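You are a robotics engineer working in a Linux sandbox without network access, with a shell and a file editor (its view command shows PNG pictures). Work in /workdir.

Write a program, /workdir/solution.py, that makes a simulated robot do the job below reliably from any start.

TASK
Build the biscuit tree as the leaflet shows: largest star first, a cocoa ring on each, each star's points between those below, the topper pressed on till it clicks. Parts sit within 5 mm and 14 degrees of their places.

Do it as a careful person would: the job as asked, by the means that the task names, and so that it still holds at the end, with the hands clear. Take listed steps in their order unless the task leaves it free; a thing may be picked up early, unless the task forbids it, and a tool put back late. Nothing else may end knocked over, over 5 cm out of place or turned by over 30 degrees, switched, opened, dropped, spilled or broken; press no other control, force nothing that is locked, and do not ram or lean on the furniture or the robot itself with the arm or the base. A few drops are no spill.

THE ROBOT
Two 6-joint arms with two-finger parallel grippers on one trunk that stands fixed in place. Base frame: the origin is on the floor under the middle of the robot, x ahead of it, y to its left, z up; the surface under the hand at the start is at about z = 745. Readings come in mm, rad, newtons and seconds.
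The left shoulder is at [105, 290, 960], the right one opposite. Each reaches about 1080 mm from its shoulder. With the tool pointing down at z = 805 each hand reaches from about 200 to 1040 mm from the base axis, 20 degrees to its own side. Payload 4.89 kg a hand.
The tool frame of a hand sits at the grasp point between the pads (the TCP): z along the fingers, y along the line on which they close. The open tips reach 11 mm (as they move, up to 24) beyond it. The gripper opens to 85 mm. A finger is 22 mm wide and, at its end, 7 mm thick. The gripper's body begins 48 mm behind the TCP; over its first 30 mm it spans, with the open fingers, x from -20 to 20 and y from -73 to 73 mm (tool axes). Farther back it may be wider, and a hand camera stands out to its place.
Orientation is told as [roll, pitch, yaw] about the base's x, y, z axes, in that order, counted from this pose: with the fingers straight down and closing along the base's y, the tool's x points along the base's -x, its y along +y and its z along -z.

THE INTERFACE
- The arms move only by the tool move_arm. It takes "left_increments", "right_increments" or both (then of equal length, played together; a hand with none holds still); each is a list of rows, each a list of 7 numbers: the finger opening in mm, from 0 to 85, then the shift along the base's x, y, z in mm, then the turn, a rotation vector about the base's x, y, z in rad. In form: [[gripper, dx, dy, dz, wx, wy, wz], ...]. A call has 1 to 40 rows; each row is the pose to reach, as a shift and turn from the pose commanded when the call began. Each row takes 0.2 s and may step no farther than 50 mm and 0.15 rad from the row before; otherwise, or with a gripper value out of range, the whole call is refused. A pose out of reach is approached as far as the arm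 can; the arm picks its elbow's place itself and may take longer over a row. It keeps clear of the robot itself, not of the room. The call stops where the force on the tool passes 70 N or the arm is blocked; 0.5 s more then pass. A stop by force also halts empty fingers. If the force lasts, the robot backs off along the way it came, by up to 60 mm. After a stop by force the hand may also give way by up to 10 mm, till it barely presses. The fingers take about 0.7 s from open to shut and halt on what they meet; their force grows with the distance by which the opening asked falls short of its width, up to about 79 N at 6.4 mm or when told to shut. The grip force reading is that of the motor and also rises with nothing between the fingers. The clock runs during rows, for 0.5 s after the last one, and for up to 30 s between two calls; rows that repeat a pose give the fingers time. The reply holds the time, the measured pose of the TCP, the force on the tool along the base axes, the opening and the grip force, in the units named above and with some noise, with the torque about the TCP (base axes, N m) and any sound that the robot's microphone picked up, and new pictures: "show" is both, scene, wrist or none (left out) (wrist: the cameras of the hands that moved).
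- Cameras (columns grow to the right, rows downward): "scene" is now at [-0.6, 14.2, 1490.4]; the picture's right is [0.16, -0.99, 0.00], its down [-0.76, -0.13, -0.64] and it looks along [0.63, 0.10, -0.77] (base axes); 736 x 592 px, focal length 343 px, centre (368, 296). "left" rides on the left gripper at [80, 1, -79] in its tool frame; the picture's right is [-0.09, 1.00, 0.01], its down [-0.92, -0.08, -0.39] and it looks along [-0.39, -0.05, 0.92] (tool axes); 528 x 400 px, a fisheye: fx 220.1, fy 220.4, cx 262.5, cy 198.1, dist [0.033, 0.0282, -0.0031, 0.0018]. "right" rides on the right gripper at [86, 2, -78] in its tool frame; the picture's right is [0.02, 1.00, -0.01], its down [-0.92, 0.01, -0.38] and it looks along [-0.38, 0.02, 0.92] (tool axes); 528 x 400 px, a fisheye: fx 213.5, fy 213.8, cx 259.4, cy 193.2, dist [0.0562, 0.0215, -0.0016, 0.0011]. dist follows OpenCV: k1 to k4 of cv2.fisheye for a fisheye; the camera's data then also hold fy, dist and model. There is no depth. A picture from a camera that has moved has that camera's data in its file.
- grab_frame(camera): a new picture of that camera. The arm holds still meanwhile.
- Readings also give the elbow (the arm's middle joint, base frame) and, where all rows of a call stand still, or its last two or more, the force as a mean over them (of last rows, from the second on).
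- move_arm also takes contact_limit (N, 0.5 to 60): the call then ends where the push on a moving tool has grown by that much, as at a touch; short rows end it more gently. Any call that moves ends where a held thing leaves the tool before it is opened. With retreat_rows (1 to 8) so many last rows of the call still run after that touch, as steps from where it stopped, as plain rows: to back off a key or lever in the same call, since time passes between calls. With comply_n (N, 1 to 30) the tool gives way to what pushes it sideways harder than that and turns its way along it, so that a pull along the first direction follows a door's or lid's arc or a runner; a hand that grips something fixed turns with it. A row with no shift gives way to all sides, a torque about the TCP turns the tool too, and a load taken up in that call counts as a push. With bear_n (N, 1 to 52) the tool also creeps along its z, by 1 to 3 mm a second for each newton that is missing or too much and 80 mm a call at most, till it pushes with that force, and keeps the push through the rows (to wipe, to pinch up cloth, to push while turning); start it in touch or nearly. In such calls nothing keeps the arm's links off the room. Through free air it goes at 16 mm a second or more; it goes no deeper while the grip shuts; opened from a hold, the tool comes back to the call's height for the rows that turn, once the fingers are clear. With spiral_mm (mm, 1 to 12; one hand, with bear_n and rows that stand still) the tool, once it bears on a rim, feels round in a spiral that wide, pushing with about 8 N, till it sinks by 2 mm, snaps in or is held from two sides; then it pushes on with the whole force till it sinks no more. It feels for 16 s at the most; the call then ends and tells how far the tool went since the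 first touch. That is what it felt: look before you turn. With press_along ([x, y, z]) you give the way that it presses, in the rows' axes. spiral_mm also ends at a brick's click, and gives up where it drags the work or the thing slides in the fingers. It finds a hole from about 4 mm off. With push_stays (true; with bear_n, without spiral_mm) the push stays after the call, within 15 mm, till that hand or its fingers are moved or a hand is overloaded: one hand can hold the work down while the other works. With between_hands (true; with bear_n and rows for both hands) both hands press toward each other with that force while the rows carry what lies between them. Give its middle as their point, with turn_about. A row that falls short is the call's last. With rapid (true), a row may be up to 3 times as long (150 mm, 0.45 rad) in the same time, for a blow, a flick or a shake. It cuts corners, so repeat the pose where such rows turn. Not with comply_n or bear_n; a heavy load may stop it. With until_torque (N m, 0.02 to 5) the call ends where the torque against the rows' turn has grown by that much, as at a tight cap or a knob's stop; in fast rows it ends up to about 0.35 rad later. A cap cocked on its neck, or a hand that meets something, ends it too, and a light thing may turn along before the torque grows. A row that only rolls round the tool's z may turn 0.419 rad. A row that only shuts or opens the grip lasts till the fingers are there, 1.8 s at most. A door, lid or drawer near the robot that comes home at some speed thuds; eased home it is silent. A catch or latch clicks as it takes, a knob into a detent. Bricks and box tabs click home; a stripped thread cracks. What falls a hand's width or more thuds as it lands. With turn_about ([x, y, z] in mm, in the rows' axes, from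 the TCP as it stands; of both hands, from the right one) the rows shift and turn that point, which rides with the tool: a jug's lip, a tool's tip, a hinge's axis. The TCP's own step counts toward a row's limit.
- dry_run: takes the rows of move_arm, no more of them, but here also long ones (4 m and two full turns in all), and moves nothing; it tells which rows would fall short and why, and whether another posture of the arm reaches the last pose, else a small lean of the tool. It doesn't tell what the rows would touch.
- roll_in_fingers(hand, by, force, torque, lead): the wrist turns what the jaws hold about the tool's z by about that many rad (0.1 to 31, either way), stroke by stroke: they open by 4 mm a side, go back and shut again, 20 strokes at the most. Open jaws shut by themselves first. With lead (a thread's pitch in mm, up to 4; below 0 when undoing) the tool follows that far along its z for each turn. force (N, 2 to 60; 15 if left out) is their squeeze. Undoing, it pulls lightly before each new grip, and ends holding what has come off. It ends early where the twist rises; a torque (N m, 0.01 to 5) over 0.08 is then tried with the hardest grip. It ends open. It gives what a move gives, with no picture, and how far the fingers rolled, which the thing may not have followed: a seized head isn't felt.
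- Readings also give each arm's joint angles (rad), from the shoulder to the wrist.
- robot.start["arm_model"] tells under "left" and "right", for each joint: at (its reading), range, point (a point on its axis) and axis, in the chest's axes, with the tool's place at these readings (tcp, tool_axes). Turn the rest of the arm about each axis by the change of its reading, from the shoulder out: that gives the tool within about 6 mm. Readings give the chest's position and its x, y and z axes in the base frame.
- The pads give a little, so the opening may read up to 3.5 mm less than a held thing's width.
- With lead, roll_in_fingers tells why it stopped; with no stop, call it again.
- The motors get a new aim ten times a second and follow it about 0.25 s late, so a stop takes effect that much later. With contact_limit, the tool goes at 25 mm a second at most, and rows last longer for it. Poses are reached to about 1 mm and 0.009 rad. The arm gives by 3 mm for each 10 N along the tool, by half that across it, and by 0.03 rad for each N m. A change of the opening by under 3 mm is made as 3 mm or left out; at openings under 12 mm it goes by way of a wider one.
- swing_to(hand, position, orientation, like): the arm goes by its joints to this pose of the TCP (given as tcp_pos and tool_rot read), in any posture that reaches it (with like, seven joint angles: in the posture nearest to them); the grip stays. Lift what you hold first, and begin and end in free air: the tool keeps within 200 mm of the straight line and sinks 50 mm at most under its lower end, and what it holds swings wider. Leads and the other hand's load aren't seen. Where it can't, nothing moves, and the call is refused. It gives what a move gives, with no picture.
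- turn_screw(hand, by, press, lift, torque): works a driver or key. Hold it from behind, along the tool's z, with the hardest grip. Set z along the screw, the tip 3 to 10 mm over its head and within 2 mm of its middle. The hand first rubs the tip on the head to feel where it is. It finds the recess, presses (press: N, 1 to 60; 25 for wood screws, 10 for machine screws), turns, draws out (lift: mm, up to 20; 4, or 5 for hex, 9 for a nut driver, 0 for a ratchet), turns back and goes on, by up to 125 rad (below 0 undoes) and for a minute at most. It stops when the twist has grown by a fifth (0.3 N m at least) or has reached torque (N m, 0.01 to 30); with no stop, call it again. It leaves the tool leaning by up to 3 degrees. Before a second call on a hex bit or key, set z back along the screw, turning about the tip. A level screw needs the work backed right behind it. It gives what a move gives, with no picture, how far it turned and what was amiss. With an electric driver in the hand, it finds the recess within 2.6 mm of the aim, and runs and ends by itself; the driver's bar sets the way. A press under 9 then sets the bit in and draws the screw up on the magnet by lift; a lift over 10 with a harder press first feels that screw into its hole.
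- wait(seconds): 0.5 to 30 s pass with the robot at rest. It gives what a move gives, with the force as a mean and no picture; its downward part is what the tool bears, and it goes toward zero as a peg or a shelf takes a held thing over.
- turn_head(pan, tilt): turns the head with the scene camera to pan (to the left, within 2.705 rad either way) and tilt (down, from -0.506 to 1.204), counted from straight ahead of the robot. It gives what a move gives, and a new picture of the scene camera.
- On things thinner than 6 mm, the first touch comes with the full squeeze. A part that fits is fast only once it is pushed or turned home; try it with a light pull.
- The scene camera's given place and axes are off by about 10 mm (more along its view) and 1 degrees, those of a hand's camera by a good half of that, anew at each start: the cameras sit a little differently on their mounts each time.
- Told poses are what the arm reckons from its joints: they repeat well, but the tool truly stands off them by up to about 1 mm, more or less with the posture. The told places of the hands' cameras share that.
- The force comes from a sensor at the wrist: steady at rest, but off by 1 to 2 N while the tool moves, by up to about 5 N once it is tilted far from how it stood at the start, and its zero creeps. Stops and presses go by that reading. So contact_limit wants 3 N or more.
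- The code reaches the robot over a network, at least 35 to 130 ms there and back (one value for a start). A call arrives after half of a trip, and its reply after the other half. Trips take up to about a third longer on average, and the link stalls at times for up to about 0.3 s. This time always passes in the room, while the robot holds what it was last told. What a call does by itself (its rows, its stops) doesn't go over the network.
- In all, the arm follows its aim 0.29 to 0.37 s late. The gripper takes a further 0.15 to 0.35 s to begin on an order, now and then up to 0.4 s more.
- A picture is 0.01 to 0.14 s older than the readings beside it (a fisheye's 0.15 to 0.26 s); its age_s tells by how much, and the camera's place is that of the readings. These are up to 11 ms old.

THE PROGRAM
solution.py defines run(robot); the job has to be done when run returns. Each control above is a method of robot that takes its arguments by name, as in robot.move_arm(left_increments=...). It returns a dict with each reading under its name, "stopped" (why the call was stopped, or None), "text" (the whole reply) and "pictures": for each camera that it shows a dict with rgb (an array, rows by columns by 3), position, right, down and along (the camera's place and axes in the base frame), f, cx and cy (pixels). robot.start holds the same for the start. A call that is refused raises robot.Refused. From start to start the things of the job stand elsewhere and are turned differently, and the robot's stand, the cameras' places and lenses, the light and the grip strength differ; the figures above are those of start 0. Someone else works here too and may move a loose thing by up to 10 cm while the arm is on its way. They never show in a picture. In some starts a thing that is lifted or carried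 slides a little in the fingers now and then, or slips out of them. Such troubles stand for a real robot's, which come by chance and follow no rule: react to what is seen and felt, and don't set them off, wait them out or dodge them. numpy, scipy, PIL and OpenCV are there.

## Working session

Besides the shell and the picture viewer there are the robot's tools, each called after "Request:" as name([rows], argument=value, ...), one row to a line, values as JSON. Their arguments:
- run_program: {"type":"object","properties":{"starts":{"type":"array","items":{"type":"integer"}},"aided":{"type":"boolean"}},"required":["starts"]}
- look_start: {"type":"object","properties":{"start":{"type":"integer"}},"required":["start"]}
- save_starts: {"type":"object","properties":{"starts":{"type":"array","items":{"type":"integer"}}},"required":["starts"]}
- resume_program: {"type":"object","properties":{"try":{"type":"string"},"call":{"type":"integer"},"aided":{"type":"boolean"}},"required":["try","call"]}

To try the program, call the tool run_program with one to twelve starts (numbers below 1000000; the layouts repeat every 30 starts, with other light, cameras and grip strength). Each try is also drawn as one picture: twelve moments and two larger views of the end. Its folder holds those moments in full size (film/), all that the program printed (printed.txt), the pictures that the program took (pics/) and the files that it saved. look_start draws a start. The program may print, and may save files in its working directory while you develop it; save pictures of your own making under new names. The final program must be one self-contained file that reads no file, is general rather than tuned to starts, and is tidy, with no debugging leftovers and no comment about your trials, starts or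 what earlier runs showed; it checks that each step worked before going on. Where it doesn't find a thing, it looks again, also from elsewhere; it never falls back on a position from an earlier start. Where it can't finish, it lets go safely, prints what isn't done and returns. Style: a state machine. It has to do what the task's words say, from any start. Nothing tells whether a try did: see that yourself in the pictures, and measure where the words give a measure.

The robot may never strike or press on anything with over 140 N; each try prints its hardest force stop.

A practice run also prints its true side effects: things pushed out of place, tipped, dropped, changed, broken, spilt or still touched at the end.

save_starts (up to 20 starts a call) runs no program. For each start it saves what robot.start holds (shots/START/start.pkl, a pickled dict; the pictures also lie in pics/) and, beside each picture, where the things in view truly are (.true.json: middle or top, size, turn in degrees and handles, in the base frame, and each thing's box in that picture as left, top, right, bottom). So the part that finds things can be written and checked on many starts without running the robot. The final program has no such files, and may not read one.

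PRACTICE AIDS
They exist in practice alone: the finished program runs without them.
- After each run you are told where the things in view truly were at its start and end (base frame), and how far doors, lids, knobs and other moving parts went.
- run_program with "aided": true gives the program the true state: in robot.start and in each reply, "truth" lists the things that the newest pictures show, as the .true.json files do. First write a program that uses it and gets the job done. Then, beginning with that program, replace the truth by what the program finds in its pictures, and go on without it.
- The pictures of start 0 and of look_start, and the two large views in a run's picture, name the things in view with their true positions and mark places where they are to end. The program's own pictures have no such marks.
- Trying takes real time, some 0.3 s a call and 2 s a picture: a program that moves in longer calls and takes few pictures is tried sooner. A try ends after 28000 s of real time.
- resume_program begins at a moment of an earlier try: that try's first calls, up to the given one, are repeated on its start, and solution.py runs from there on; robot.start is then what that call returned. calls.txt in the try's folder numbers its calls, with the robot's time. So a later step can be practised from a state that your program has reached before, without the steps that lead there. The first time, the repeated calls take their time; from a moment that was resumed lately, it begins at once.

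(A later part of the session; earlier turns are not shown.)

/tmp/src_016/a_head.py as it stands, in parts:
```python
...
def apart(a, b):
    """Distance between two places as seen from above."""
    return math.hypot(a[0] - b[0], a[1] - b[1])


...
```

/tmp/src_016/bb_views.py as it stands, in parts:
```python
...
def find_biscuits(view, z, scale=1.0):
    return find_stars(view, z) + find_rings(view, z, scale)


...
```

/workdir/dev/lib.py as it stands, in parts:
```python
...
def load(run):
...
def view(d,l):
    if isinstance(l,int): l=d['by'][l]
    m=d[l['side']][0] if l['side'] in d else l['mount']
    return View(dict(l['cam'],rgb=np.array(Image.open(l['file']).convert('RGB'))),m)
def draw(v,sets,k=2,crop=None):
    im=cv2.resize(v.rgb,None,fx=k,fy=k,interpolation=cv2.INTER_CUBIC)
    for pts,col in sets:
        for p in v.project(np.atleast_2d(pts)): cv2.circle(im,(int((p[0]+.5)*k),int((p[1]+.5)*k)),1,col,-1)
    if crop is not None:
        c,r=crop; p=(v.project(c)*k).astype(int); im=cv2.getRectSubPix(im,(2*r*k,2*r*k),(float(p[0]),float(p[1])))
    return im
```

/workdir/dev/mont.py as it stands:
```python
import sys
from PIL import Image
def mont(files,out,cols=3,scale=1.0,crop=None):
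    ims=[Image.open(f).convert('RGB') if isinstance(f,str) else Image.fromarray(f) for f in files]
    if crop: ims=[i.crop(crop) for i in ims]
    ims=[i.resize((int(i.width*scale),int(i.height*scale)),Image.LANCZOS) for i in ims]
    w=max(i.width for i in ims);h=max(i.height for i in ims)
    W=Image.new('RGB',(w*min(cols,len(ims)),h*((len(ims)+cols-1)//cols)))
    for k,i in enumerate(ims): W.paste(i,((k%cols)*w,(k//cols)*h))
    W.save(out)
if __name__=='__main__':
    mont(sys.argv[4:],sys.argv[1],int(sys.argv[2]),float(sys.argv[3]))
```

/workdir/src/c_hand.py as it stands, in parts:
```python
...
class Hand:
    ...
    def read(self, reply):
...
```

Request:
run_program(starts=[30,31,32,33,34,35,36,37,38,39,40,41], aided=true)

```text
start 30: the program ran to its end; ended at 1538 s after 887 calls; force stops 0; side effects: none; picture: runs/020_start30/film.png
truly, at the start (base frame, mm): iced star biscuit middle [623.0, 549.0, 787.0], turned -12.0 degrees; cocoa ring biscuit middle [398.0, 566.0, 787.0], turned -83.0 degrees; iced star biscuit middle [513.0, 402.0, 787.0], turned 41.0 degrees; cocoa ring biscuit middle [405.0, 505.0, 787.0], turned -83.0 degrees; iced star biscuit middle [673.0, -102.0, 787.0], turned 55.0 degrees; cocoa ring biscuit middle [412.0, 443.0, 787.0], turned -83.0 degrees; iced star biscuit middle [644.0, 408.0, 787.0], turned -22.0 degrees; cocoa ring biscuit middle [424.0, 339.0, 787.0], turned -83.0 degrees; iced star biscuit middle [494.0, 548.0, 787.0], turned -111.0 degrees; cocoa ring biscuit middle [456.0, -111.0, 787.0], turned -78.0 degrees; iced star biscuit middle [576.0, -209.0, 787.0], turned -179.0 degrees; cocoa ring biscuit middle [468.0, -168.0, 787.0], turned -78.0 degrees; iced star biscuit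 middle [552.0, -108.0, 787.0], turned -165.0 degrees; cocoa ring biscuit middle [479.0, -224.0, 787.0], turned -78.0 degrees; iced star biscuit middle [699.0, -209.0, 787.0], turned 83.0 degrees; cocoa ring biscuit middle [491.0, -281.0, 787.0], turned -78.0 degrees
truly, at the end (base frame, mm): iced star biscuit middle [568.0, 149.0, 768.0], turned -21.0 degrees; cocoa ring biscuit middle [568.0, 148.0, 895.0], turned -99.0 degrees; iced star biscuit middle [567.0, 149.0, 785.0], turned 9.0 degrees; cocoa ring biscuit middle [568.0, 149.0, 861.0], turned -54.0 degrees; iced star biscuit middle [568.0, 149.0, 802.0], turned 38.0 degrees; iced star biscuit middle [568.0, 149.0, 819.0], turned -51.0 degrees; iced star biscuit middle [568.0, 148.0, 835.0], turned -141.0 degrees; iced star biscuit middle [567.0, 149.0, 852.0], turned 129.0 degrees; iced star biscuit middle [567.0, 148.0, 869.0], turned -141.0 degrees; iced star biscuit middle [566.0, 149.0, 886.0], turned 69.0 degrees; cocoa ring biscuit middle [567.0, 149.0, 878.0], turned -63.0 degrees; iced star biscuit middle [568.0, 148.0, 903.0], turned -81.0 degrees; cocoa ring biscuit middle [567.0, 148.0, 912.0], turned -64.0 degrees; marzipan topper middle [567.0, 149.0, 942.0], turned 99.0 degrees; small star board middle [596.0, -201.0, 766.0], turned -78.0 degrees; large star board middle [541.0, 468.0, 766.0], turned -83.0 degrees
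THREAD: the biscuit did not go down the dowel
The tree is built and the topper has clicked.

start 31: the program ran to its end; ended at 1531 s after 880 calls; force stops 0; side effects: none; picture: runs/020_start31/film.png
truly, at the start (base frame, mm): iced star biscuit middle [551.0, 309.0, 786.0], turned -88.0 degrees; cocoa ring biscuit middle [430.0, 474.0, 786.0], turned -82.0 degrees; iced star biscuit middle [661.0, 461.0, 786.0], turned -28.0 degrees; cocoa ring biscuit middle [439.0, 412.0, 786.0], turned -82.0 degrees; iced star biscuit middle [664.0, -145.0, 786.0], turned -23.0 degrees; cocoa ring biscuit middle [447.0, 349.0, 786.0], turned -82.0 degrees; iced star biscuit middle [548.0, -237.0, 786.0], turned -4.0 degrees; cocoa ring biscuit middle [462.0, 243.0, 786.0], turned -82.0 degrees; iced star biscuit middle [686.0, 317.0, 786.0], turned -11.0 degrees; cocoa ring biscuit middle [443.0, -116.0, 786.0], turned -88.0 degrees; iced star biscuit middle [529.0, 458.0, 786.0], turned 111.0 degrees; cocoa ring biscuit middle [445.0, -176.0, 786.0], turned -88.0 degrees; iced star biscuit middle [541.0, -130.0, 786.0], turned -22.0 degrees; cocoa ring biscuit middle [447.0, -235.0, 786.0], turned -88.0 degrees; iced star biscuit middle [672.0, -257.0, 786.0], turned -11.0 degrees; cocoa ring biscuit middle [449.0, -295.0, 786.0], turned -88.0 degrees
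truly, at the end (base frame, mm): iced star biscuit middle [606.0, 82.0, 766.0], turned -85.0 degrees; cocoa ring biscuit middle [606.0, 82.0, 897.0], turned -56.0 degrees; iced star biscuit middle [606.0, 81.0, 784.0], turned -55.0 degrees; iced star biscuit middle [605.0, 82.0, 801.0], turned -26.0 degrees; iced star biscuit middle [605.0, 81.0, 819.0], turned 4.0 degrees; iced star biscuit middle [606.0, 81.0, 836.0], turned 35.0 degrees; iced star biscuit middle [606.0, 82.0, 853.0], turned 124.0 degrees; iced star biscuit middle [605.0, 82.0, 871.0], turned -25.0 degrees; iced star biscuit middle [605.0, 82.0, 888.0], turned -55.0 degrees; cocoa ring biscuit middle [605.0, 82.0, 879.0], turned -115.0 degrees; iced star biscuit middle [605.0, 83.0, 906.0], turned -25.0 degrees; cocoa ring biscuit middle [605.0, 82.0, 914.0], turned -114.0 degrees; marzipan topper middle [605.0, 82.0, 945.0], turned 95.0 degrees; small star board middle [569.0, -231.0, 765.0], turned -88.0 degrees; large star board middle [579.0, 377.0, 765.0], turned -82.0 degrees; marble tree stand middle [605.0, 82.0, 838.0], turned -104.0 degrees
AIM: the biscuit is not in the fingers as it should be
The tree is built and the topper has clicked.

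start 32: the program ran to its end; ended at 1532 s after 896 calls; force stops 0; side effects: none; picture: runs/020_start32/film.png
truly, at the start (base frame, mm): iced star biscuit middle [538.0, 336.0, 798.0], turned -29.0 degrees; cocoa ring biscuit middle [413.0, 503.0, 798.0], turned 155.0 degrees; iced star biscuit middle [745.0, -144.0, 798.0], turned 154.0 degrees; cocoa ring biscuit middle [423.0, 439.0, 798.0], turned -82.0 degrees; iced star biscuit middle [648.0, 493.0, 798.0], turned -35.0 degrees; cocoa ring biscuit middle [432.0, 376.0, 798.0], turned -82.0 degrees; iced star biscuit middle [674.0, 347.0, 798.0], turned -49.0 degrees; cocoa ring biscuit middle [448.0, 268.0, 798.0], turned -82.0 degrees; iced star biscuit middle [655.0, -264.0, 798.0], turned 5.0 degrees; cocoa ring biscuit middle [522.0, -173.0, 798.0], turned -73.0 degrees; iced star biscuit middle [513.0, 488.0, 798.0], turned -11.0 degrees; cocoa ring biscuit middle [539.0, -231.0, 798.0], turned -73.0 degrees; iced star biscuit middle [621.0, -161.0, 798.0], turned -7.0 degrees; cocoa ring biscuit middle [556.0, -289.0, 798.0], turned -4.0 degrees; iced star biscuit middle [783.0, -252.0, 798.0], turned -21.0 degrees; cocoa ring biscuit middle [574.0, -346.0, 798.0], turned -73.0 degrees
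truly, at the end (base frame, mm): iced star biscuit middle [640.0, 64.0, 778.0], turned -17.0 degrees; cocoa ring biscuit middle [640.0, 64.0, 928.0], turned -132.0 degrees; iced star biscuit middle [639.0, 64.0, 795.0], turned 133.0 degrees; cocoa ring biscuit middle [639.0, 64.0, 892.0], turned -50.0 degrees; iced star biscuit middle [639.0, 64.0, 813.0], turned -77.0 degrees; iced star biscuit middle [640.0, 64.0, 831.0], turned -47.0 degrees; iced star biscuit middle [639.0, 64.0, 848.0], turned -17.0 degrees; iced star biscuit middle [640.0, 64.0, 866.0], turned 72.0 degrees; iced star biscuit middle [639.0, 64.0, 883.0], turned -17.0 degrees; iced star biscuit middle [639.0, 65.0, 901.0], turned -47.0 degrees; cocoa ring biscuit middle [639.0, 64.0, 875.0], turned -60.0 degrees; iced star biscuit middle [639.0, 64.0, 919.0], turned -138.0 degrees; cocoa ring biscuit middle [639.0, 64.0, 910.0], turned -60.0 degrees; marzipan topper middle [639.0, 64.0, 959.0], turned 103.0 degrees; small star board middle [675.0, -253.0, 776.0], turned -73.0 degrees; large star board middle [566.0, 406.0, 776.0], turned -82.0 degrees
The tree is built and the topper has clicked.

start 33: the program ran to its end; ended at 1390 s after 846 calls; force stops 0; side effects: none; picture: runs/020_start33/film.png
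truly, at the start (base frame, mm): iced star biscuit middle [499.0, 419.0, 781.0], turned -43.0 degrees; cocoa ring biscuit middle [414.0, 594.0, 781.0], turned -93.0 degrees; iced star biscuit middle [628.0, 543.0, 781.0], turned 142.0 degrees; cocoa ring biscuit middle [411.0, 534.0, 781.0], turned -93.0 degrees; iced star biscuit middle [626.0, 404.0, 781.0], turned -73.0 degrees; cocoa ring biscuit middle [409.0, 474.0, 781.0], turned -93.0 degrees; iced star biscuit middle [704.0, -56.0, 781.0], turned 22.0 degrees; cocoa ring biscuit middle [404.0, 372.0, 781.0], turned -93.0 degrees; iced star biscuit middle [583.0, -126.0, 781.0], turned -40.0 degrees; cocoa ring biscuit middle [501.0, 1.0, 781.0], turned -96.0 degrees; iced star biscuit middle [503.0, 562.0, 781.0], turned -110.0 degrees; cocoa ring biscuit middle [495.0, -55.0, 781.0], turned -96.0 degrees; iced star biscuit middle [591.0, -24.0, 781.0], turned 175.0 degrees; cocoa ring biscuit middle [488.0, -111.0, 781.0], turned -96.0 degrees; iced star biscuit middle [697.0, -162.0, 781.0], turned -19.0 degrees; cocoa ring biscuit middle [482.0, -167.0, 781.0], turned -96.0 degrees
truly, at the end (base frame, mm): iced star biscuit middle [597.0, 185.0, 763.0], turned -34.0 degrees; cocoa ring biscuit middle [597.0, 185.0, 903.0], turned -112.0 degrees; iced star biscuit middle [597.0, 185.0, 779.0], turned 116.0 degrees; cocoa ring biscuit middle [596.0, 185.0, 870.0], turned -112.0 degrees; iced star biscuit middle [596.0, 185.0, 796.0], turned -94.0 degrees; iced star biscuit middle [597.0, 186.0, 812.0], turned 56.0 degrees; iced star biscuit middle [597.0, 185.0, 829.0], turned -35.0 degrees; iced star biscuit middle [596.0, 185.0, 845.0], turned -65.0 degrees; iced star biscuit middle [597.0, 186.0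, 862.0], turned -154.0 degrees; iced star biscuit middle [597.0, 185.0, 878.0], turned -64.0 degrees; iced star biscuit middle [597.0, 186.0, 895.0], turned -34.0 degrees; cocoa ring biscuit middle [597.0, 185.0, 886.0], turned -121.0 degrees; marzipan topper middle [597.0, 185.0, 933.0], turned -94.0 degrees; small star board middle [603.0, -124.0, 761.0], turned -96.0 degrees; large star board middle [537.0, 478.0, 761.0], turned -93.0 degrees; salt shaker middle [592.0, -422.0, 791.0], turned -126.0 degrees
The tree is built and the topper has clicked.

start 34: the program ran to its end; ended at 1654 s after 947 calls; force stops 0; side effects: none; picture: runs/020_start34/film.png
truly, at the start (base frame, mm): iced star biscuit middle [516.0, 198.0, 797.0], turned 31.0 degrees; cocoa ring biscuit middle [408.0, 371.0, 797.0], turned -87.0 degrees; iced star biscuit middle [636.0, 341.0, 797.0], turned -114.0 degrees; cocoa ring biscuit middle [412.0, 308.0, 797.0], turned -87.0 degrees; iced star biscuit middle [681.0, -171.0, 797.0], turned -64.0 degrees; cocoa ring biscuit middle [416.0, 245.0, 797.0], turned -87.0 degrees; iced star biscuit middle [569.0, -267.0, 797.0], turned 2.0 degrees; cocoa ring biscuit middle [422.0, 138.0, 797.0], turned -87.0 degrees; iced star biscuit middle [650.0, 196.0, 797.0], turned -49.0 degrees; cocoa ring biscuit middle [460.0, -151.0, 797.0], turned 115.0 degrees; iced star biscuit middle [505.0, 348.0, 797.0], turned 95.0 degrees; cocoa ring biscuit middle [465.0, -210.0, 797.0], turned -86.0 degrees; iced star biscuit middle [558.0, -161.0, 797.0], turned 140.0 degrees; cocoa ring biscuit middle [469.0, -269.0, 797.0], turned -86.0 degrees; iced star biscuit middle [694.0, -282.0, 797.0], turned 129.0 degrees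; cocoa ring biscuit middle [473.0, -328.0, 797.0], turned -86.0 degrees
truly, at the end (base frame, mm): iced star biscuit middle [620.0, -11.0, 777.0], turned 34.0 degrees; cocoa ring biscuit middle [620.0, -12.0, 907.0], turned -59.0 degrees; iced star biscuit middle [621.0, -11.0, 794.0], turned -116.0 degrees; iced star biscuit middle [620.0, -12.0, 812.0], turned -86.0 degrees; cocoa ring biscuit middle [620.0, -11.0, 924.0], turned -59.0 degrees; iced star biscuit middle [620.0, -11.0, 829.0], turned 4.0 degrees; iced star biscuit middle [620.0, -11.0, 846.0], turned -26.0 degrees; iced star biscuit middle [620.0, -11.0, 864.0], turned 124.0 degrees; iced star biscuit middle [620.0, -11.0, 881.0], turned 154.0 degrees; iced star biscuit middle [620.0, -11.0, 898.0], turned 124.0 degrees; iced star biscuit middle [620.0, -11.0, 916.0], turned 153.0 degrees; marzipan topper middle [620.0, -11.0, 955.0], turned 94.0 degrees; small star board middle [590.0, -261.0, 776.0], turned -86.0 degrees; large star board middle [549.0, 263.0, 776.0], turned -87.0 degrees; marble tree stand middle [620.0, -11.0, 849.0], turned -73.0 degrees; salt shaker middle [830.0, 477.0, 804.0], turned 127.0 degrees
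AIM: the biscuit is not in the fingers as it should be
The tree is built and the topper has clicked.

start 35: the program ran to its end; ended at 1555 s after 946 calls; force stops 0; side effects: none; picture: runs/020_start35/film.png
truly, at the start (base frame, mm): iced star biscuit middle [521.0, 229.0, 786.0], turned -153.0 degrees; cocoa ring biscuit middle [455.0, 423.0, 786.0], turned -99.0 degrees; iced star biscuit middle [678.0, -261.0, 786.0], turned 74.0 degrees; cocoa ring biscuit middle [444.0, 361.0, 786.0], turned -99.0 degrees; iced star biscuit middle [671.0, 343.0, 786.0], turned 55.0 degrees; cocoa ring biscuit middle [434.0, 298.0, 786.0], turned -99.0 degrees; iced star biscuit middle [551.0, -338.0, 786.0], turned 29.0 degrees; cocoa ring biscuit middle [416.0, 192.0, 786.0], turned -99.0 degrees; iced star biscuit middle [652.0, 198.0, 786.0], turned 88.0 degrees; cocoa ring biscuit middle [462.0, -205.0, 786.0], turned -95.0 degrees; iced star biscuit middle [544.0, 379.0, 786.0], turned -44.0 degrees; cocoa ring biscuit middle [457.0, -265.0, 786.0], turned -95.0 degrees; iced star biscuit middle [558.0, -231.0, 786.0], turned 179.0 degrees; cocoa ring biscuit middle [452.0, -324.0, 786.0], turned -95.0 degrees; iced star biscuit middle [672.0, -373.0, 786.0], turned -110.0 degrees; cocoa ring biscuit middle [447.0, -383.0, 786.0], turned -95.0 degrees
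truly, at the end (base frame, mm): iced star biscuit middle [585.0, -35.0, 767.0], turned -157.0 degrees; cocoa ring biscuit middle [586.0, -35.0, 914.0], turned -115.0 degrees; iced star biscuit middle [586.0, -35.0, 784.0], turned 53.0 degrees; cocoa ring biscuit middle [586.0, -35.0, 879.0], turned -70.0 degrees; iced star biscuit middle [586.0, -35.0, 801.0], turned 23.0 degrees; iced star biscuit middle [585.0, -35.0, 819.0], turned 52.0 degrees; iced star biscuit middle [586.0, -35.0, 836.0], turned 143.0 degrees; iced star biscuit middle [585.0, -36.0, 853.0], turned -7.0 degrees; iced star biscuit middle [585.0, -35.0, 871.0], turned -157.0 degrees; iced star biscuit middle [586.0, -35.0, 888.0], turned -127.0 degrees; iced star biscuit middle [585.0, -35.0, 905.0], turned 143.0 degrees; cocoa ring biscuit middle [586.0, -35.0, 897.0], turned -124.0 degrees; marzipan topper middle [586.0, -35.0, 945.0], turned -97.0 degrees; small star board middle [573.0, -335.0, 765.0], turned -95.0 degrees; large star board middle [568.0, 286.0, 765.0], turned -99.0 degrees; salt shaker middle [479.0, -610.0, 794.0], turned -112.0 degrees
AIM: the biscuit is not in the fingers as it should be
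The tree is built and the topper has clicked.

start 36: the program ran to its end; ended at 1790 s after 978 calls; force stops 0; side effects: none; picture: runs/020_start36/film.png
truly, at the start (base frame, mm): iced star biscuit middle [618.0, 181.0, 797.0], turned 131.0 degrees; cocoa ring biscuit middle [485.0, 332.0, 797.0], turned -77.0 degrees; iced star biscuit middle [712.0, 341.0, 797.0], turned -61.0 degrees; cocoa ring biscuit middle [499.0, 271.0, 797.0], turned -77.0 degrees; iced star biscuit middle [749.0, 202.0, 797.0], turned 82.0 degrees; cocoa ring biscuit middle [513.0, 210.0, 797.0], turned -77.0 degrees; iced star biscuit middle [705.0, -314.0, 797.0], turned -69.0 degrees; cocoa ring biscuit middle [537.0, 108.0, 797.0], turned -77.0 degrees; iced star biscuit middle [596.0, -409.0, 797.0], turned 24.0 degrees; cocoa ring biscuit middle [488.0, -296.0, 797.0], turned -56.0 degrees; iced star biscuit middle [583.0, 325.0, 797.0], turned 34.0 degrees; cocoa ring biscuit middle [492.0, -354.0, 797.0], turned -86.0 degrees; iced star biscuit middle [584.0, -304.0, 797.0], turned -20.0 degrees; cocoa ring biscuit middle [497.0, -412.0, 797.0], turned -86.0 degrees; iced star biscuit middle [719.0, -424.0, 797.0], turned -9.0 degrees; cocoa ring biscuit middle [501.0, -471.0, 797.0], turned -86.0 degrees
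truly, at the end (base frame, mm): iced star biscuit middle [660.0, -65.0, 778.0], turned 98.0 degrees; cocoa ring biscuit middle [660.0, -64.0, 889.0], turned -9.0 degrees; iced star biscuit middle [659.0, -64.0, 795.0], turned -111.0 degrees; iced star biscuit middle [660.0, -65.0, 812.0], turned 99.0 degrees; iced star biscuit middle [659.0, -64.0, 829.0], turned -51.0 degrees; iced star biscuit middle [659.0, -64.0, 846.0], turned -21.0 degrees; iced star biscuit middle [660.0, -65.0, 863.0], turned 9.0 degrees; iced star biscuit middle [660.0, -65.0, 880.0], turned -21.0 degrees; cocoa ring biscuit middle [659.0, -64.0, 872.0], turned -64.0 degrees; iced star biscuit middle [659.0, -64.0, 897.0], turned -51.0 degrees; cocoa ring biscuit middle [659.0, -65.0, 906.0], turned -63.0 degrees; iced star biscuit middle [659.0, -64.0, 915.0], turned -141.0 degrees; cocoa ring biscuit middle [605.0, -559.0, 764.0], turned -92.0 degrees; marzipan topper middle [589.0, -502.0, 789.0], turned -45.0 degrees; small star board middle [616.0, -403.0, 776.0], turned -86.0 degrees; large star board middle [640.0, 250.0, 776.0], turned -77.0 degrees
AIM: the biscuit is not in the fingers as it should be
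CHOOSE: the next biscuit was not found
CHOOSE: the next biscuit was not found
CHOOSE: the next biscuit was not found
CHOOSE: the next biscuit was not found
LOCATE: the biscuit is not where it was
CHOOSE: the next biscuit was not found
CHOOSE: the next biscuit was not found
CHOOSE: the next biscuit was not found
Not done: 1 biscuits are not on the tree, and the topper has not clicked.

start 37: the program ran to its end; ended at 1492 s after 887 calls; force stops 0; side effects: none; picture: runs/020_start37/film.png
truly, at the start (base frame, mm): iced star biscuit middle [633.0, 351.0, 780.0], turned 119.0 degrees; cocoa ring biscuit middle [412.0, 368.0, 780.0], turned -83.0 degrees; iced star biscuit middle [525.0, 207.0, 780.0], turned -71.0 degrees; cocoa ring biscuit middle [419.0, 307.0, 780.0], turned -83.0 degrees; iced star biscuit middle [656.0, -202.0, 780.0], turned 46.0 degrees; cocoa ring biscuit middle [426.0, 247.0, 780.0], turned 92.0 degrees; iced star biscuit middle [550.0, -296.0, 780.0], turned 3.0 degrees; cocoa ring biscuit middle [438.0, 145.0, 780.0], turned -83.0 degrees; iced star biscuit middle [654.0, 213.0, 780.0], turned -129.0 degrees; cocoa ring biscuit middle [443.0, -187.0, 780.0], turned -140.0 degrees; iced star biscuit middle [506.0, 350.0, 780.0], turned -28.0 degrees; cocoa ring biscuit middle [449.0, -244.0, 780.0], turned -85.0 degrees; iced star biscuit middle [538.0, -194.0, 780.0], turned -109.0 degrees; cocoa ring biscuit middle [454.0, -301.0, 780.0], turned -85.0 degrees; iced star biscuit middle [671.0, -308.0, 780.0], turned -8.0 degrees; cocoa ring biscuit middle [460.0, -358.0, 780.0], turned -85.0 degrees
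truly, at the end (base frame, mm): iced star biscuit middle [610.0, 21.0, 762.0], turned 96.0 degrees; cocoa ring biscuit middle [611.0, 21.0, 853.0], turned -56.0 degrees; iced star biscuit middle [610.0, 20.0, 778.0], turned -54.0 degrees; cocoa ring biscuit middle [611.0, 21.0, 903.0], turned -56.0 degrees; iced star biscuit middle [610.0, 21.0, 795.0], turned 36.0 degrees; iced star biscuit middle [610.0, 21.0, 811.0], turned 6.0 degrees; iced star biscuit middle [611.0, 21.0, 828.0], turned -144.0 degrees; iced star biscuit middle [610.0, 21.0, 845.0], turned 6.0 degrees; iced star biscuit middle [610.0, 20.0, 861.0], turned -84.0 degrees; iced star biscuit middle [609.0, 21.0, 878.0], turned -54.0 degrees; cocoa ring biscuit middle [610.0, 21.0, 869.0], turned -67.0 degrees; iced star biscuit middle [610.0, 21.0, 895.0], turned 36.0 degrees; cocoa ring biscuit middle [610.0, 21.0, 886.0], turned -66.0 degrees; marzipan topper middle [610.0, 21.0, 933.0], turned 95.0 degrees; small star board middle [570.0, -290.0, 760.0], turned -85.0 degrees; large star board middle [553.0, 271.0, 760.0], turned -83.0 degrees
AIM: the biscuit is not in the fingers as it should be
The tree is built and the topper has clicked.

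start 38: the program ran to its end; ended at 1507 s after 895 calls; force stops 0; side effects: none; picture: runs/020_start38/film.png
truly, at the start (base frame, mm): iced star biscuit middle [416.0, 381.0, 781.0], turned 9.0 degrees; cocoa ring biscuit middle [318.0, 558.0, 781.0], turned -89.0 degrees; iced star biscuit middle [543.0, 517.0, 781.0], turned -105.0 degrees; cocoa ring biscuit middle [319.0, 495.0, 781.0], turned -89.0 degrees; iced star biscuit middle [600.0, -47.0, 781.0], turned -58.0 degrees; cocoa ring biscuit middle [319.0, 433.0, 781.0], turned -89.0 degrees; iced star biscuit middle [549.0, 373.0, 781.0], turned -128.0 degrees; cocoa ring biscuit middle [320.0, 327.0, 781.0], turned -89.0 degrees; iced star biscuit middle [413.0, 530.0, 781.0], turned -52.0 degrees; cocoa ring biscuit middle [380.0, -48.0, 781.0], turned -80.0 degrees; iced star biscuit middle [499.0, -152.0, 781.0], turned -31.0 degrees; cocoa ring biscuit middle [390.0, -106.0, 781.0], turned -80.0 degrees; iced star biscuit middle [478.0, -48.0, 781.0], turned -10.0 degrees; cocoa ring biscuit middle [400.0, -164.0, 781.0], turned -80.0 degrees; iced star biscuit middle [623.0, -156.0, 781.0], turned -3.0 degrees; cocoa ring biscuit middle [410.0, -222.0, 781.0], turned -80.0 degrees
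truly, at the end (base frame, mm): iced star biscuit middle [511.0, 159.0, 761.0], turned 36.0 degrees; cocoa ring biscuit middle [511.0, 158.0, 873.0], turned -60.0 degrees; iced star biscuit middle [511.0, 159.0, 778.0], turned -114.0 degrees; iced star biscuit middle [511.0, 159.0, 796.0], turned -25.0 degrees; iced star biscuit middle [511.0, 159.0, 813.0], turned -115.0 degrees; cocoa ring biscuit middle [511.0, 158.0, 907.0], turned -60.0 degrees; iced star biscuit middle [511.0, 159.0, 830.0], turned -25.0 degrees; iced star biscuit middle [511.0, 159.0, 847.0], turned -55.0 degrees; iced star biscuit middle [511.0, 159.0, 864.0], turned -25.0 degrees; iced star biscuit middle [511.0, 158.0, 881.0], turned -55.0 degrees; iced star biscuit middle [511.0, 159.0, 898.0], turned -25.0 degrees; cocoa ring biscuit middle [511.0, 159.0, 890.0], turned -110.0 degrees; marzipan topper middle [511.0, 159.0, 938.0], turned 95.0 degrees; small star board middle [519.0, -144.0, 760.0], turned -80.0 degrees; large star board middle [452.0, 444.0, 760.0], turned -89.0 degrees; marble tree stand middle [511.0, 159.0, 832.0], turned -87.0 degrees
AIM: the biscuit is not in the fingers as it should be
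The tree is built and the topper has clicked.

start 39: the program ran to its end; ended at 1161 s after 598 calls; force stops 0; side effects: none; picture: runs/020_start39/film.png
truly, at the start (base frame, mm): iced star biscuit middle [766.0, 422.0, 779.0], turned -128.0 degrees; cocoa ring biscuit middle [544.0, 478.0, 779.0], turned -93.0 degrees; iced star biscuit middle [718.0, -168.0, 779.0], turned 4.0 degrees; cocoa ring biscuit middle [540.0, 415.0, 779.0], turned -93.0 degrees; iced star biscuit middle [630.0, 294.0, 779.0], turned 1.0 degrees; cocoa ring biscuit middle [537.0, 353.0, 779.0], turned -93.0 degrees; iced star biscuit middle [763.0, 277.0, 779.0], turned 124.0 degrees; cocoa ring biscuit middle [531.0, 247.0, 779.0], turned -93.0 degrees; iced star biscuit middle [588.0, -236.0, 779.0], turned 38.0 degrees; cocoa ring biscuit middle [508.0, -100.0, 779.0], turned -99.0 degrees; iced star biscuit middle [637.0, 444.0, 779.0], turned -79.0 degrees; cocoa ring biscuit middle [500.0, -158.0, 779.0], turned -99.0 degrees; iced star biscuit middle [602.0, -131.0, 779.0], turned -88.0 degrees; cocoa ring biscuit middle [491.0, -216.0, 779.0], turned -99.0 degrees; iced star biscuit middle [706.0, -279.0, 779.0], turned 73.0 degrees; cocoa ring biscuit middle [482.0, -275.0, 779.0], turned -99.0 degrees
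truly, at the end (base frame, mm): iced star biscuit middle [652.0, 21.0, 760.0], turned -155.0 degrees; cocoa ring biscuit middle [544.0, 478.0, 779.0], turned -93.0 degrees; iced star biscuit middle [652.0, 21.0, 777.0], turned -6.0 degrees; cocoa ring biscuit middle [540.0, 415.0, 779.0], turned -93.0 degrees; iced star biscuit middle [653.0, 21.0, 794.0], turned 25.0 degrees; cocoa ring biscuit middle [537.0, 353.0, 779.0], turned -93.0 degrees; iced star biscuit middle [653.0, 20.0, 811.0], turned 114.0 degrees; iced star biscuit middle [594.0, -339.0, 775.0], turned 61.0 degrees; iced star biscuit middle [637.0, 444.0, 779.0], turned -79.0 degrees; iced star biscuit middle [602.0, -131.0, 779.0], turned -88.0 degrees; cocoa ring biscuit middle [652.0, 21.0, 820.0], turned -123.0 degrees; iced star biscuit middle [706.0, -279.0, 779.0], turned 73.0 degrees; cocoa ring biscuit middle [482.0, -275.0, 779.0], turned -99.0 degrees; iced star biscuit middle [689.0, -359.0, 779.0], turned -11.0 degrees; cocoa ring biscuit middle [473.0, -333.0, 779.0], turned -99.0 degrees; marzipan topper middle [571.0, -322.0, 771.0], turned 134.0 degrees
AIM: the biscuit is not in the fingers as it should be
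CHOOSE: the next biscuit was not found
CHOOSE: the next biscuit was not found
CHOOSE: the next biscuit was not found
CHOOSE: the next biscuit was not found
CHOOSE: the next biscuit was not found
CHOOSE: the next biscuit was not found
CHOOSE: the next biscuit was not found
CHOOSE: the next biscuit was not found
Not done: 10 biscuits are not on the tree, and the topper has not clicked.

start 40: the program ran to its end; ended at 1438 s after 833 calls; force stops 0; side effects: none; picture: runs/020_start40/film.png
truly, at the start (base frame, mm): iced star biscuit middle [652.0, 454.0, 783.0], turned -103.0 degrees; cocoa ring biscuit middle [428.0, 450.0, 783.0], turned -78.0 degrees; iced star biscuit middle [686.0, 317.0, 783.0], turned -6.0 degrees; cocoa ring biscuit middle [441.0, 390.0, 783.0], turned -78.0 degrees; iced star biscuit middle [556.0, 299.0, 783.0], turned 100.0 degrees; cocoa ring biscuit middle [453.0, 330.0, 783.0], turned -78.0 degrees; iced star biscuit middle [695.0, -167.0, 783.0], turned 170.0 degrees; cocoa ring biscuit middle [475.0, 228.0, 783.0], turned -78.0 degrees; iced star biscuit middle [524.0, 442.0, 783.0], turned -128.0 degrees; cocoa ring biscuit middle [481.0, -148.0, 783.0], turned 138.0 degrees; iced star biscuit middle [587.0, -260.0, 783.0], turned -37.0 degrees; cocoa ring biscuit middle [485.0, -205.0, 783.0], turned -86.0 degrees; iced star biscuit middle [576.0, -157.0, 783.0], turned -20.0 degrees; cocoa ring biscuit middle [489.0, -263.0, 783.0], turned -86.0 degrees; iced star biscuit middle [708.0, -275.0, 783.0], turned -2.0 degrees; cocoa ring biscuit middle [494.0, -320.0, 783.0], turned -86.0 degrees
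truly, at the end (base frame, mm): iced star biscuit middle [640.0, 75.0, 764.0], turned -142.0 degrees; cocoa ring biscuit middle [639.0, 75.0, 890.0], turned -56.0 degrees; iced star biscuit middle [639.0, 75.0, 781.0], turned 8.0 degrees; cocoa ring biscuit middle [640.0, 75.0, 856.0], turned -54.0 degrees; iced star biscuit middle [639.0, 75.0, 798.0], turned 98.0 degrees; iced star biscuit middle [639.0, 75.0, 814.0], turned -172.0 degrees; iced star biscuit middle [640.0, 75.0, 831.0], turned -142.0 degrees; iced star biscuit middle [640.0, 76.0, 848.0], turned -52.0 degrees; iced star biscuit middle [639.0, 75.0, 865.0], turned -22.0 degrees; iced star biscuit middle [638.0, 75.0, 882.0], turned -54.0 degrees; cocoa ring biscuit middle [639.0, 75.0, 873.0], turned -64.0 degrees; iced star biscuit middle [639.0, 76.0, 899.0], turned -21.0 degrees; cocoa ring biscuit middle [639.0, 76.0, 907.0], turned -64.0 degrees; marzipan topper middle [639.0, 75.0, 937.0], turned 98.0 degrees; small star board middle [607.0, -254.0, 762.0], turned -86.0 degrees; large star board middle [579.0, 366.0, 762.0], turned -78.0 degrees
THREAD: the biscuit did not go down the dowel
The tree is built and the topper has clicked.

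start 41: the program ran to its end; ended at 1688 s after 941 calls; force stops 0; side effects: none; picture: runs/020_start41/film.png
truly, at the start (base frame, mm): iced star biscuit middle [572.0, 131.0, 790.0], turned -142.0 degrees; cocoa ring biscuit middle [443.0, 276.0, 790.0], turned -77.0 degrees; iced star biscuit middle [662.0, 285.0, 790.0], turned 46.0 degrees; cocoa ring biscuit middle [456.0, 218.0, 790.0], turned -77.0 degrees; iced star biscuit middle [664.0, -312.0, 790.0], turned -60.0 degrees; cocoa ring biscuit middle [470.0, 159.0, 790.0], turned -77.0 degrees; iced star biscuit middle [564.0, -410.0, 790.0], turned 160.0 degrees; cocoa ring biscuit middle [494.0, 60.0, 790.0], turned -77.0 degrees; iced star biscuit middle [698.0, 151.0, 790.0], turned -154.0 degrees; cocoa ring biscuit middle [454.0, -306.0, 790.0], turned -82.0 degrees; iced star biscuit middle [537.0, 270.0, 790.0], turned -82.0 degrees; cocoa ring biscuit middle [461.0, -362.0, 790.0], turned -82.0 degrees; iced star biscuit middle [547.0, -309.0, 790.0], turned 177.0 degrees; cocoa ring biscuit middle [469.0, -418.0, 790.0], turned -82.0 degrees; iced star biscuit middle [683.0, -417.0, 790.0], turned -5.0 degrees; cocoa ring biscuit middle [476.0, -474.0, 790.0], turned -82.0 degrees
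truly, at the end (base frame, mm): iced star biscuit middle [616.0, -81.0, 771.0], turned -139.0 degrees; cocoa ring biscuit middle [616.0, -81.0, 878.0], turned -7.0 degrees; iced star biscuit middle [616.0, -81.0, 788.0], turned 71.0 degrees; iced star biscuit middle [616.0, -81.0, 804.0], turned -80.0 degrees; iced star biscuit middle [615.0, -82.0, 821.0], turned -170.0 degrees; iced star biscuit middle [616.0, -81.0, 837.0], turned -139.0 degrees; iced star biscuit middle [616.0, -81.0, 854.0], turned -50.0 degrees; iced star biscuit middle [616.0, -81.0, 870.0], turned 160.0 degrees; iced star biscuit middle [616.0, -81.0, 887.0], turned -50.0 degrees; cocoa ring biscuit middle [616.0, -81.0, 895.0], turned -62.0 degrees; iced star biscuit middle [603.0, -548.0, 762.0], turned 9.0 degrees; cocoa ring biscuit middle [484.0, -530.0, 790.0], turned -82.0 degrees; marzipan topper middle [594.0, -515.0, 767.0], turned 52.0 degrees; small star board middle [583.0, -402.0, 770.0], turned -82.0 degrees; large star board middle [592.0, 197.0, 770.0], turned -77.0 degrees; marble tree stand middle [616.0, -81.0, 839.0], turned -71.0 degrees
AIM: the biscuit is not in the fingers as it should be
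CHOOSE: the next biscuit was not found
CHOOSE: the next biscuit was not found
CHOOSE: the next biscuit was not found
CHOOSE: the next biscuit was not found
CHOOSE: the next biscuit was not found
CHOOSE: the next biscuit was not found
CHOOSE: the next biscuit was not found
CHOOSE: the next biscuit was not found
Not done: 2 biscuits are not on the tree, and the topper has not clicked.
```

```bash
cd /workdir && for r in runs/020_*; do echo "== $r"; grep -E "FAULT|TROUBLE|SEARCHED|SLID|survey|set foot" $r/out.txt | cut -c1-170 | head -9; done
```

```text
== runs/020_start30
  87.6 #47 survey scale 0.998 rack 790.62 yaw 9.02 disc [571.74 151.84 763.28] 18
1030.7 #583 FAULT miss 12
1036.8 #588 TROUBLE thread 12 the biscuit did not go down the dowel right [562.6 144.7 948.1] h 99.1 gf 3.2
1041.6 #592   SLID d [-0.4  0.1  2.3] dyaw -0.08 sl [-1.4 -4.5] gf 2.9 TRUE d=[ 0.6 -0.4 -0.1] dyaw=0 tilt=5
1044.3 #594   SLID d [0.2 0.  0. ] dyaw -0.01 sl [-1.  -4.9] gf 3.6 TRUE d=[ 0.3 -0.3 -0.2] dyaw=-0 tilt=5
1047.8 #596   SLID d [-0.3  0.1 -0.2] dyaw -0.0 sl [-1.  -5.1] gf 3.2 TRUE d=[ 0.9 -0.3  0. ] dyaw=-0 tilt=5
1509.3 #868   set foot-tip [ -0.11   0.35 -12.31]
== runs/020_start31
  87.8 #46 survey scale 1.026 rack 789.97 yaw 4.73 disc [601.42  72.02 761.86] 18
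 672.8 #376 FAULT drop 8
 689.8 #384 TROUBLE aim 8 the biscuit is not in the fingers as it should be left [472.7  87.1 983.6] h 304.95 gf 0.1
 745.1 #411 SEARCHED 10 of 10 ['Star [616.9 279.3 760.7] yaw 19.1 sl [0. 0.]']
1505.0 #862   set foot-tip [ -0.09   0.   -12.14]
== runs/020_start32
  89.5 #46 survey scale 1.052 rack 801.46 yaw 12.6 disc [645.68  54.97 772.62] 18
1506.0 #877   set foot-tip [  0.12   0.02 -12.16]
== runs/020_start33
  85.1 #46 survey scale 0.967 rack 785.28 yaw -4.43 disc [593.99 180.85 758.79] 18
1363.1 #826   set foot-tip [ 0.04 -0.26 -9.95]
== runs/020_start34
  91.9 #46 survey scale 1.028 rack 800.41 yaw 3.72 disc [615.55 -23.16 772.23] 18
 761.5 #429 FAULT moved 9
 781.3 #437 TROUBLE aim 9 the biscuit is not in the fingers as it should be left [555.   58.5 993.6] h 278.72 gf 0.0
 835.0 #464 SEARCHED 9 of 9 ['Ring [458.7 202.5 771.1] yaw 3.7 sl [0. 0.]']
1627.1 #928   set foot-tip [ -0.08   0.11 -12.7 ]
== runs/020_start35
  90.7 #48 survey scale 1.034 rack 789.97 yaw -7.12 disc [584.71 -47.75 761.64] 18
 547.7 #313   SLID d [ 0.2 -1.9  9. ] dyaw 2.02 sl [-0.3 12.5] gf 2.9 TRUE d=[ 0.2  1.  -8.9] dyaw=-2 tilt=0
 550.5 #315   SLID d [ 0.2  2.1 -9. ] dyaw -1.46 sl [0.6 0.7] gf 3.9 TRUE d=[ 0.5 -0.8  0.3] dyaw=-0 tilt=1
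 687.6 #404 FAULT drop 8
 703.8 #412 TROUBLE aim 8 the biscuit is not in the fingers as it should be left [455.4  -2.8 984.5] h 292.83 gf 0.0
 756.4 #439 SEARCHED 10 of 10 ['Star [582.  240.2 760.5] yaw 58.1 sl [0. 0.]']
1532.4 #929   set foot-tip [  0.1   -0.24 -12.02]
== runs/020_start36
  90.5 #47 survey scale 1.006 rack 800.91 yaw 8.83 disc [666.17 -66.86 773.34] 18
1244.5 #746 FAULT drop 17
1262.0 #754 TROUBLE aim 17 the biscuit is not in the fingers as it should be right [ 611.5 -148.   991.1] h 93.83 gf 0.2
1311.3 #780 SEARCHED 0 of 1 []
1311.3 #780 TROUBLE choose 17 the next biscuit was not found left [564.6 207.2 991.2] h 320 gf 0.0
1374.5 #807 SEARCHED 0 of 1 []
1374.5 #807 TROUBLE choose 17 the next biscuit was not found right [ 579.4 -392.9  990.6] h 40 gf 0.1
1439.2 #834 SEARCHED 0 of 1 []
1439.2 #834 TROUBLE choose 17 the next biscuit was not found left [630.4 248.8 991. ] h 320 gf 0.0
== runs/020_start37
  92.8 #49 survey scale 0.976 rack 783.93 yaw 6.08 disc [610.    21.84 757.2 ] 18
 715.1 #414 FAULT moved 9
 734.6 #422 TROUBLE aim 9 the biscuit is not in the fingers as it should be left [542.7  88.2 970. ] h 281.08 gf 0.0
 785.4 #448 SEARCHED 9 of 9 ['Ring [469.6 220.7 756.1] yaw 6.1 sl [0. 0.]']
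1466.0 #868   set foot-tip [  0.2   -0.09 -10.7 ]
== runs/020_start38
  88.0 #49 survey scale 1.012 rack 784.44 yaw 5.18 disc [509.51 167.79 756.71] 18
 357.3 #197 FAULT drop 3
 373.1 #205 TROUBLE aim 3 the biscuit is not in the fingers as it should be left [444.7 227.3 975.3] h 280.18 gf 0.0
 426.4 #232 SEARCHED 15 of 15 ['Ring [360.7 395.9 755.5] yaw 5.2 sl [0. 0.]']
1486.0 #880   set foot-tip [ -0.03  -0.19 -12.41]
== runs/020_start39
  88.9 #47 survey scale 1.015 rack 782.6 yaw -6.03 disc [642.13  41.27 754.79] 18
 387.2 #219   SLID d [0.2 0.5 3.1] dyaw 0.69 sl [-6.2 -2.1] gf 3.8 TRUE d=[ 0.3 -0.5  0.6] dyaw=0 tilt=7
 623.4 #372 FAULT drop 8
 640.1 #380 TROUBLE aim 8 the biscuit is not in the fingers as it should be right [519.7  19.9 973.9] h 53.31 gf 0.0
 692.3 #407 SEARCHED 9 of 10 []
 692.3 #407 TROUBLE choose 8 the next biscuit was not found left [576.2 329.5 972.8] h 320 gf 0.1
 757.2 #434 SEARCHED 9 of 10 []
 757.2 #434 TROUBLE choose 8 the next biscuit was not found right [ 566.3 -238.2  973.4] h 40 gf 0.1
 821.2 #461 SEARCHED 9 of 10 []
== runs/020_start40
  94.1 #47 survey scale 0.984 rack 786.28 yaw 8.2 disc [640.59  68.24 759.31] 18
1033.5 #587 FAULT miss 13
1037.9 #590 TROUBLE thread 13 the biscuit did not go down the dowel right [635.7  68.7 949. ] h 93.2 gf 5.0
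1409.9 #814   set foot-tip [ -0.    -0.15 -10.4 ]
== runs/020_start41
  89.8 #47 survey scale 0.975 rack 793.79 yaw 10.48 disc [617.65 -87.11 767.07] 18
1168.9 #723 FAULT drop 16
1186.0 #731 TROUBLE aim 16 the biscuit is not in the fingers as it should be right [ 560.  -172.7  979.7] h 100.36 gf 0.1
1236.0 #757 SEARCHED 1 of 2 []
1236.0 #757 TROUBLE choose 16 the next biscuit was not found left [517.2 160.6 983.6] h 320 gf 0.0
1297.4 #783 SEARCHED 1 of 2 []
1297.4 #783 TROUBLE choose 16 the next biscuit was not found right [ 548.7 -397.5  983.8] h 40 gf 0.0
1359.4 #809 SEARCHED 1 of 2 []
1359.4 #809 TROUBLE choose 16 the next biscuit was not found left [582.6 202.  983.6] h 320 gf 0.1
```

```bash
cd /workdir && cat > dev/t32.py <<'E'
exec(open('dev/lib.py').read())
ims=[]
for run,t in (('020_start36',[605,-559,768.3]),('020_start39',[594,-339,779.]),('020_start41',[603,-548,766.])):
    d=load(run); t=np.array(t); s=d['scale']
    L=[l for l in d['log'] if l['tag']=='search' and l['side']=='right'][:4]
    for l in L:
        v=view(d,l); f=[p for p in find_biscuits(v,t[2],s) if apart(p.top,t)<30]
        print(run,l['n'],d['rack']-t[2],apart(t,v.origin)/(v.origin[2]-t[2]),f)
        ims.append(draw(v,[(t,(255,0,0))],3,(t,60)))
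mont(ims,'v/a.png',4)
E
python3 dev/t32.py
```

```text
020_start36 765 32.6091941791442 0.6954816533695097 []
020_start36 767 32.6091941791442 0.9292519866369718 []
020_start36 769 32.6091941791442 0.8148093730645951 []
020_start36 771 32.6091941791442 0.887584046268989 []
020_start39 391 3.6035332584732487 0.5272289928152052 []
020_start39 393 3.6035332584732487 0.7545223036968312 []
020_start39 395 3.6035332584732487 0.670105390141731 []
020_start39 397 3.6035332584732487 0.7552030577249872 []
020_start41 742 27.788659921976887 0.6884495095834331 []
020_start41 744 27.788659921976887 0.9176389720675998 []
020_start41 746 27.788659921976887 0.7988139541986468 []
020_start41 748 27.788659921976887 0.8878509982690673 []
```

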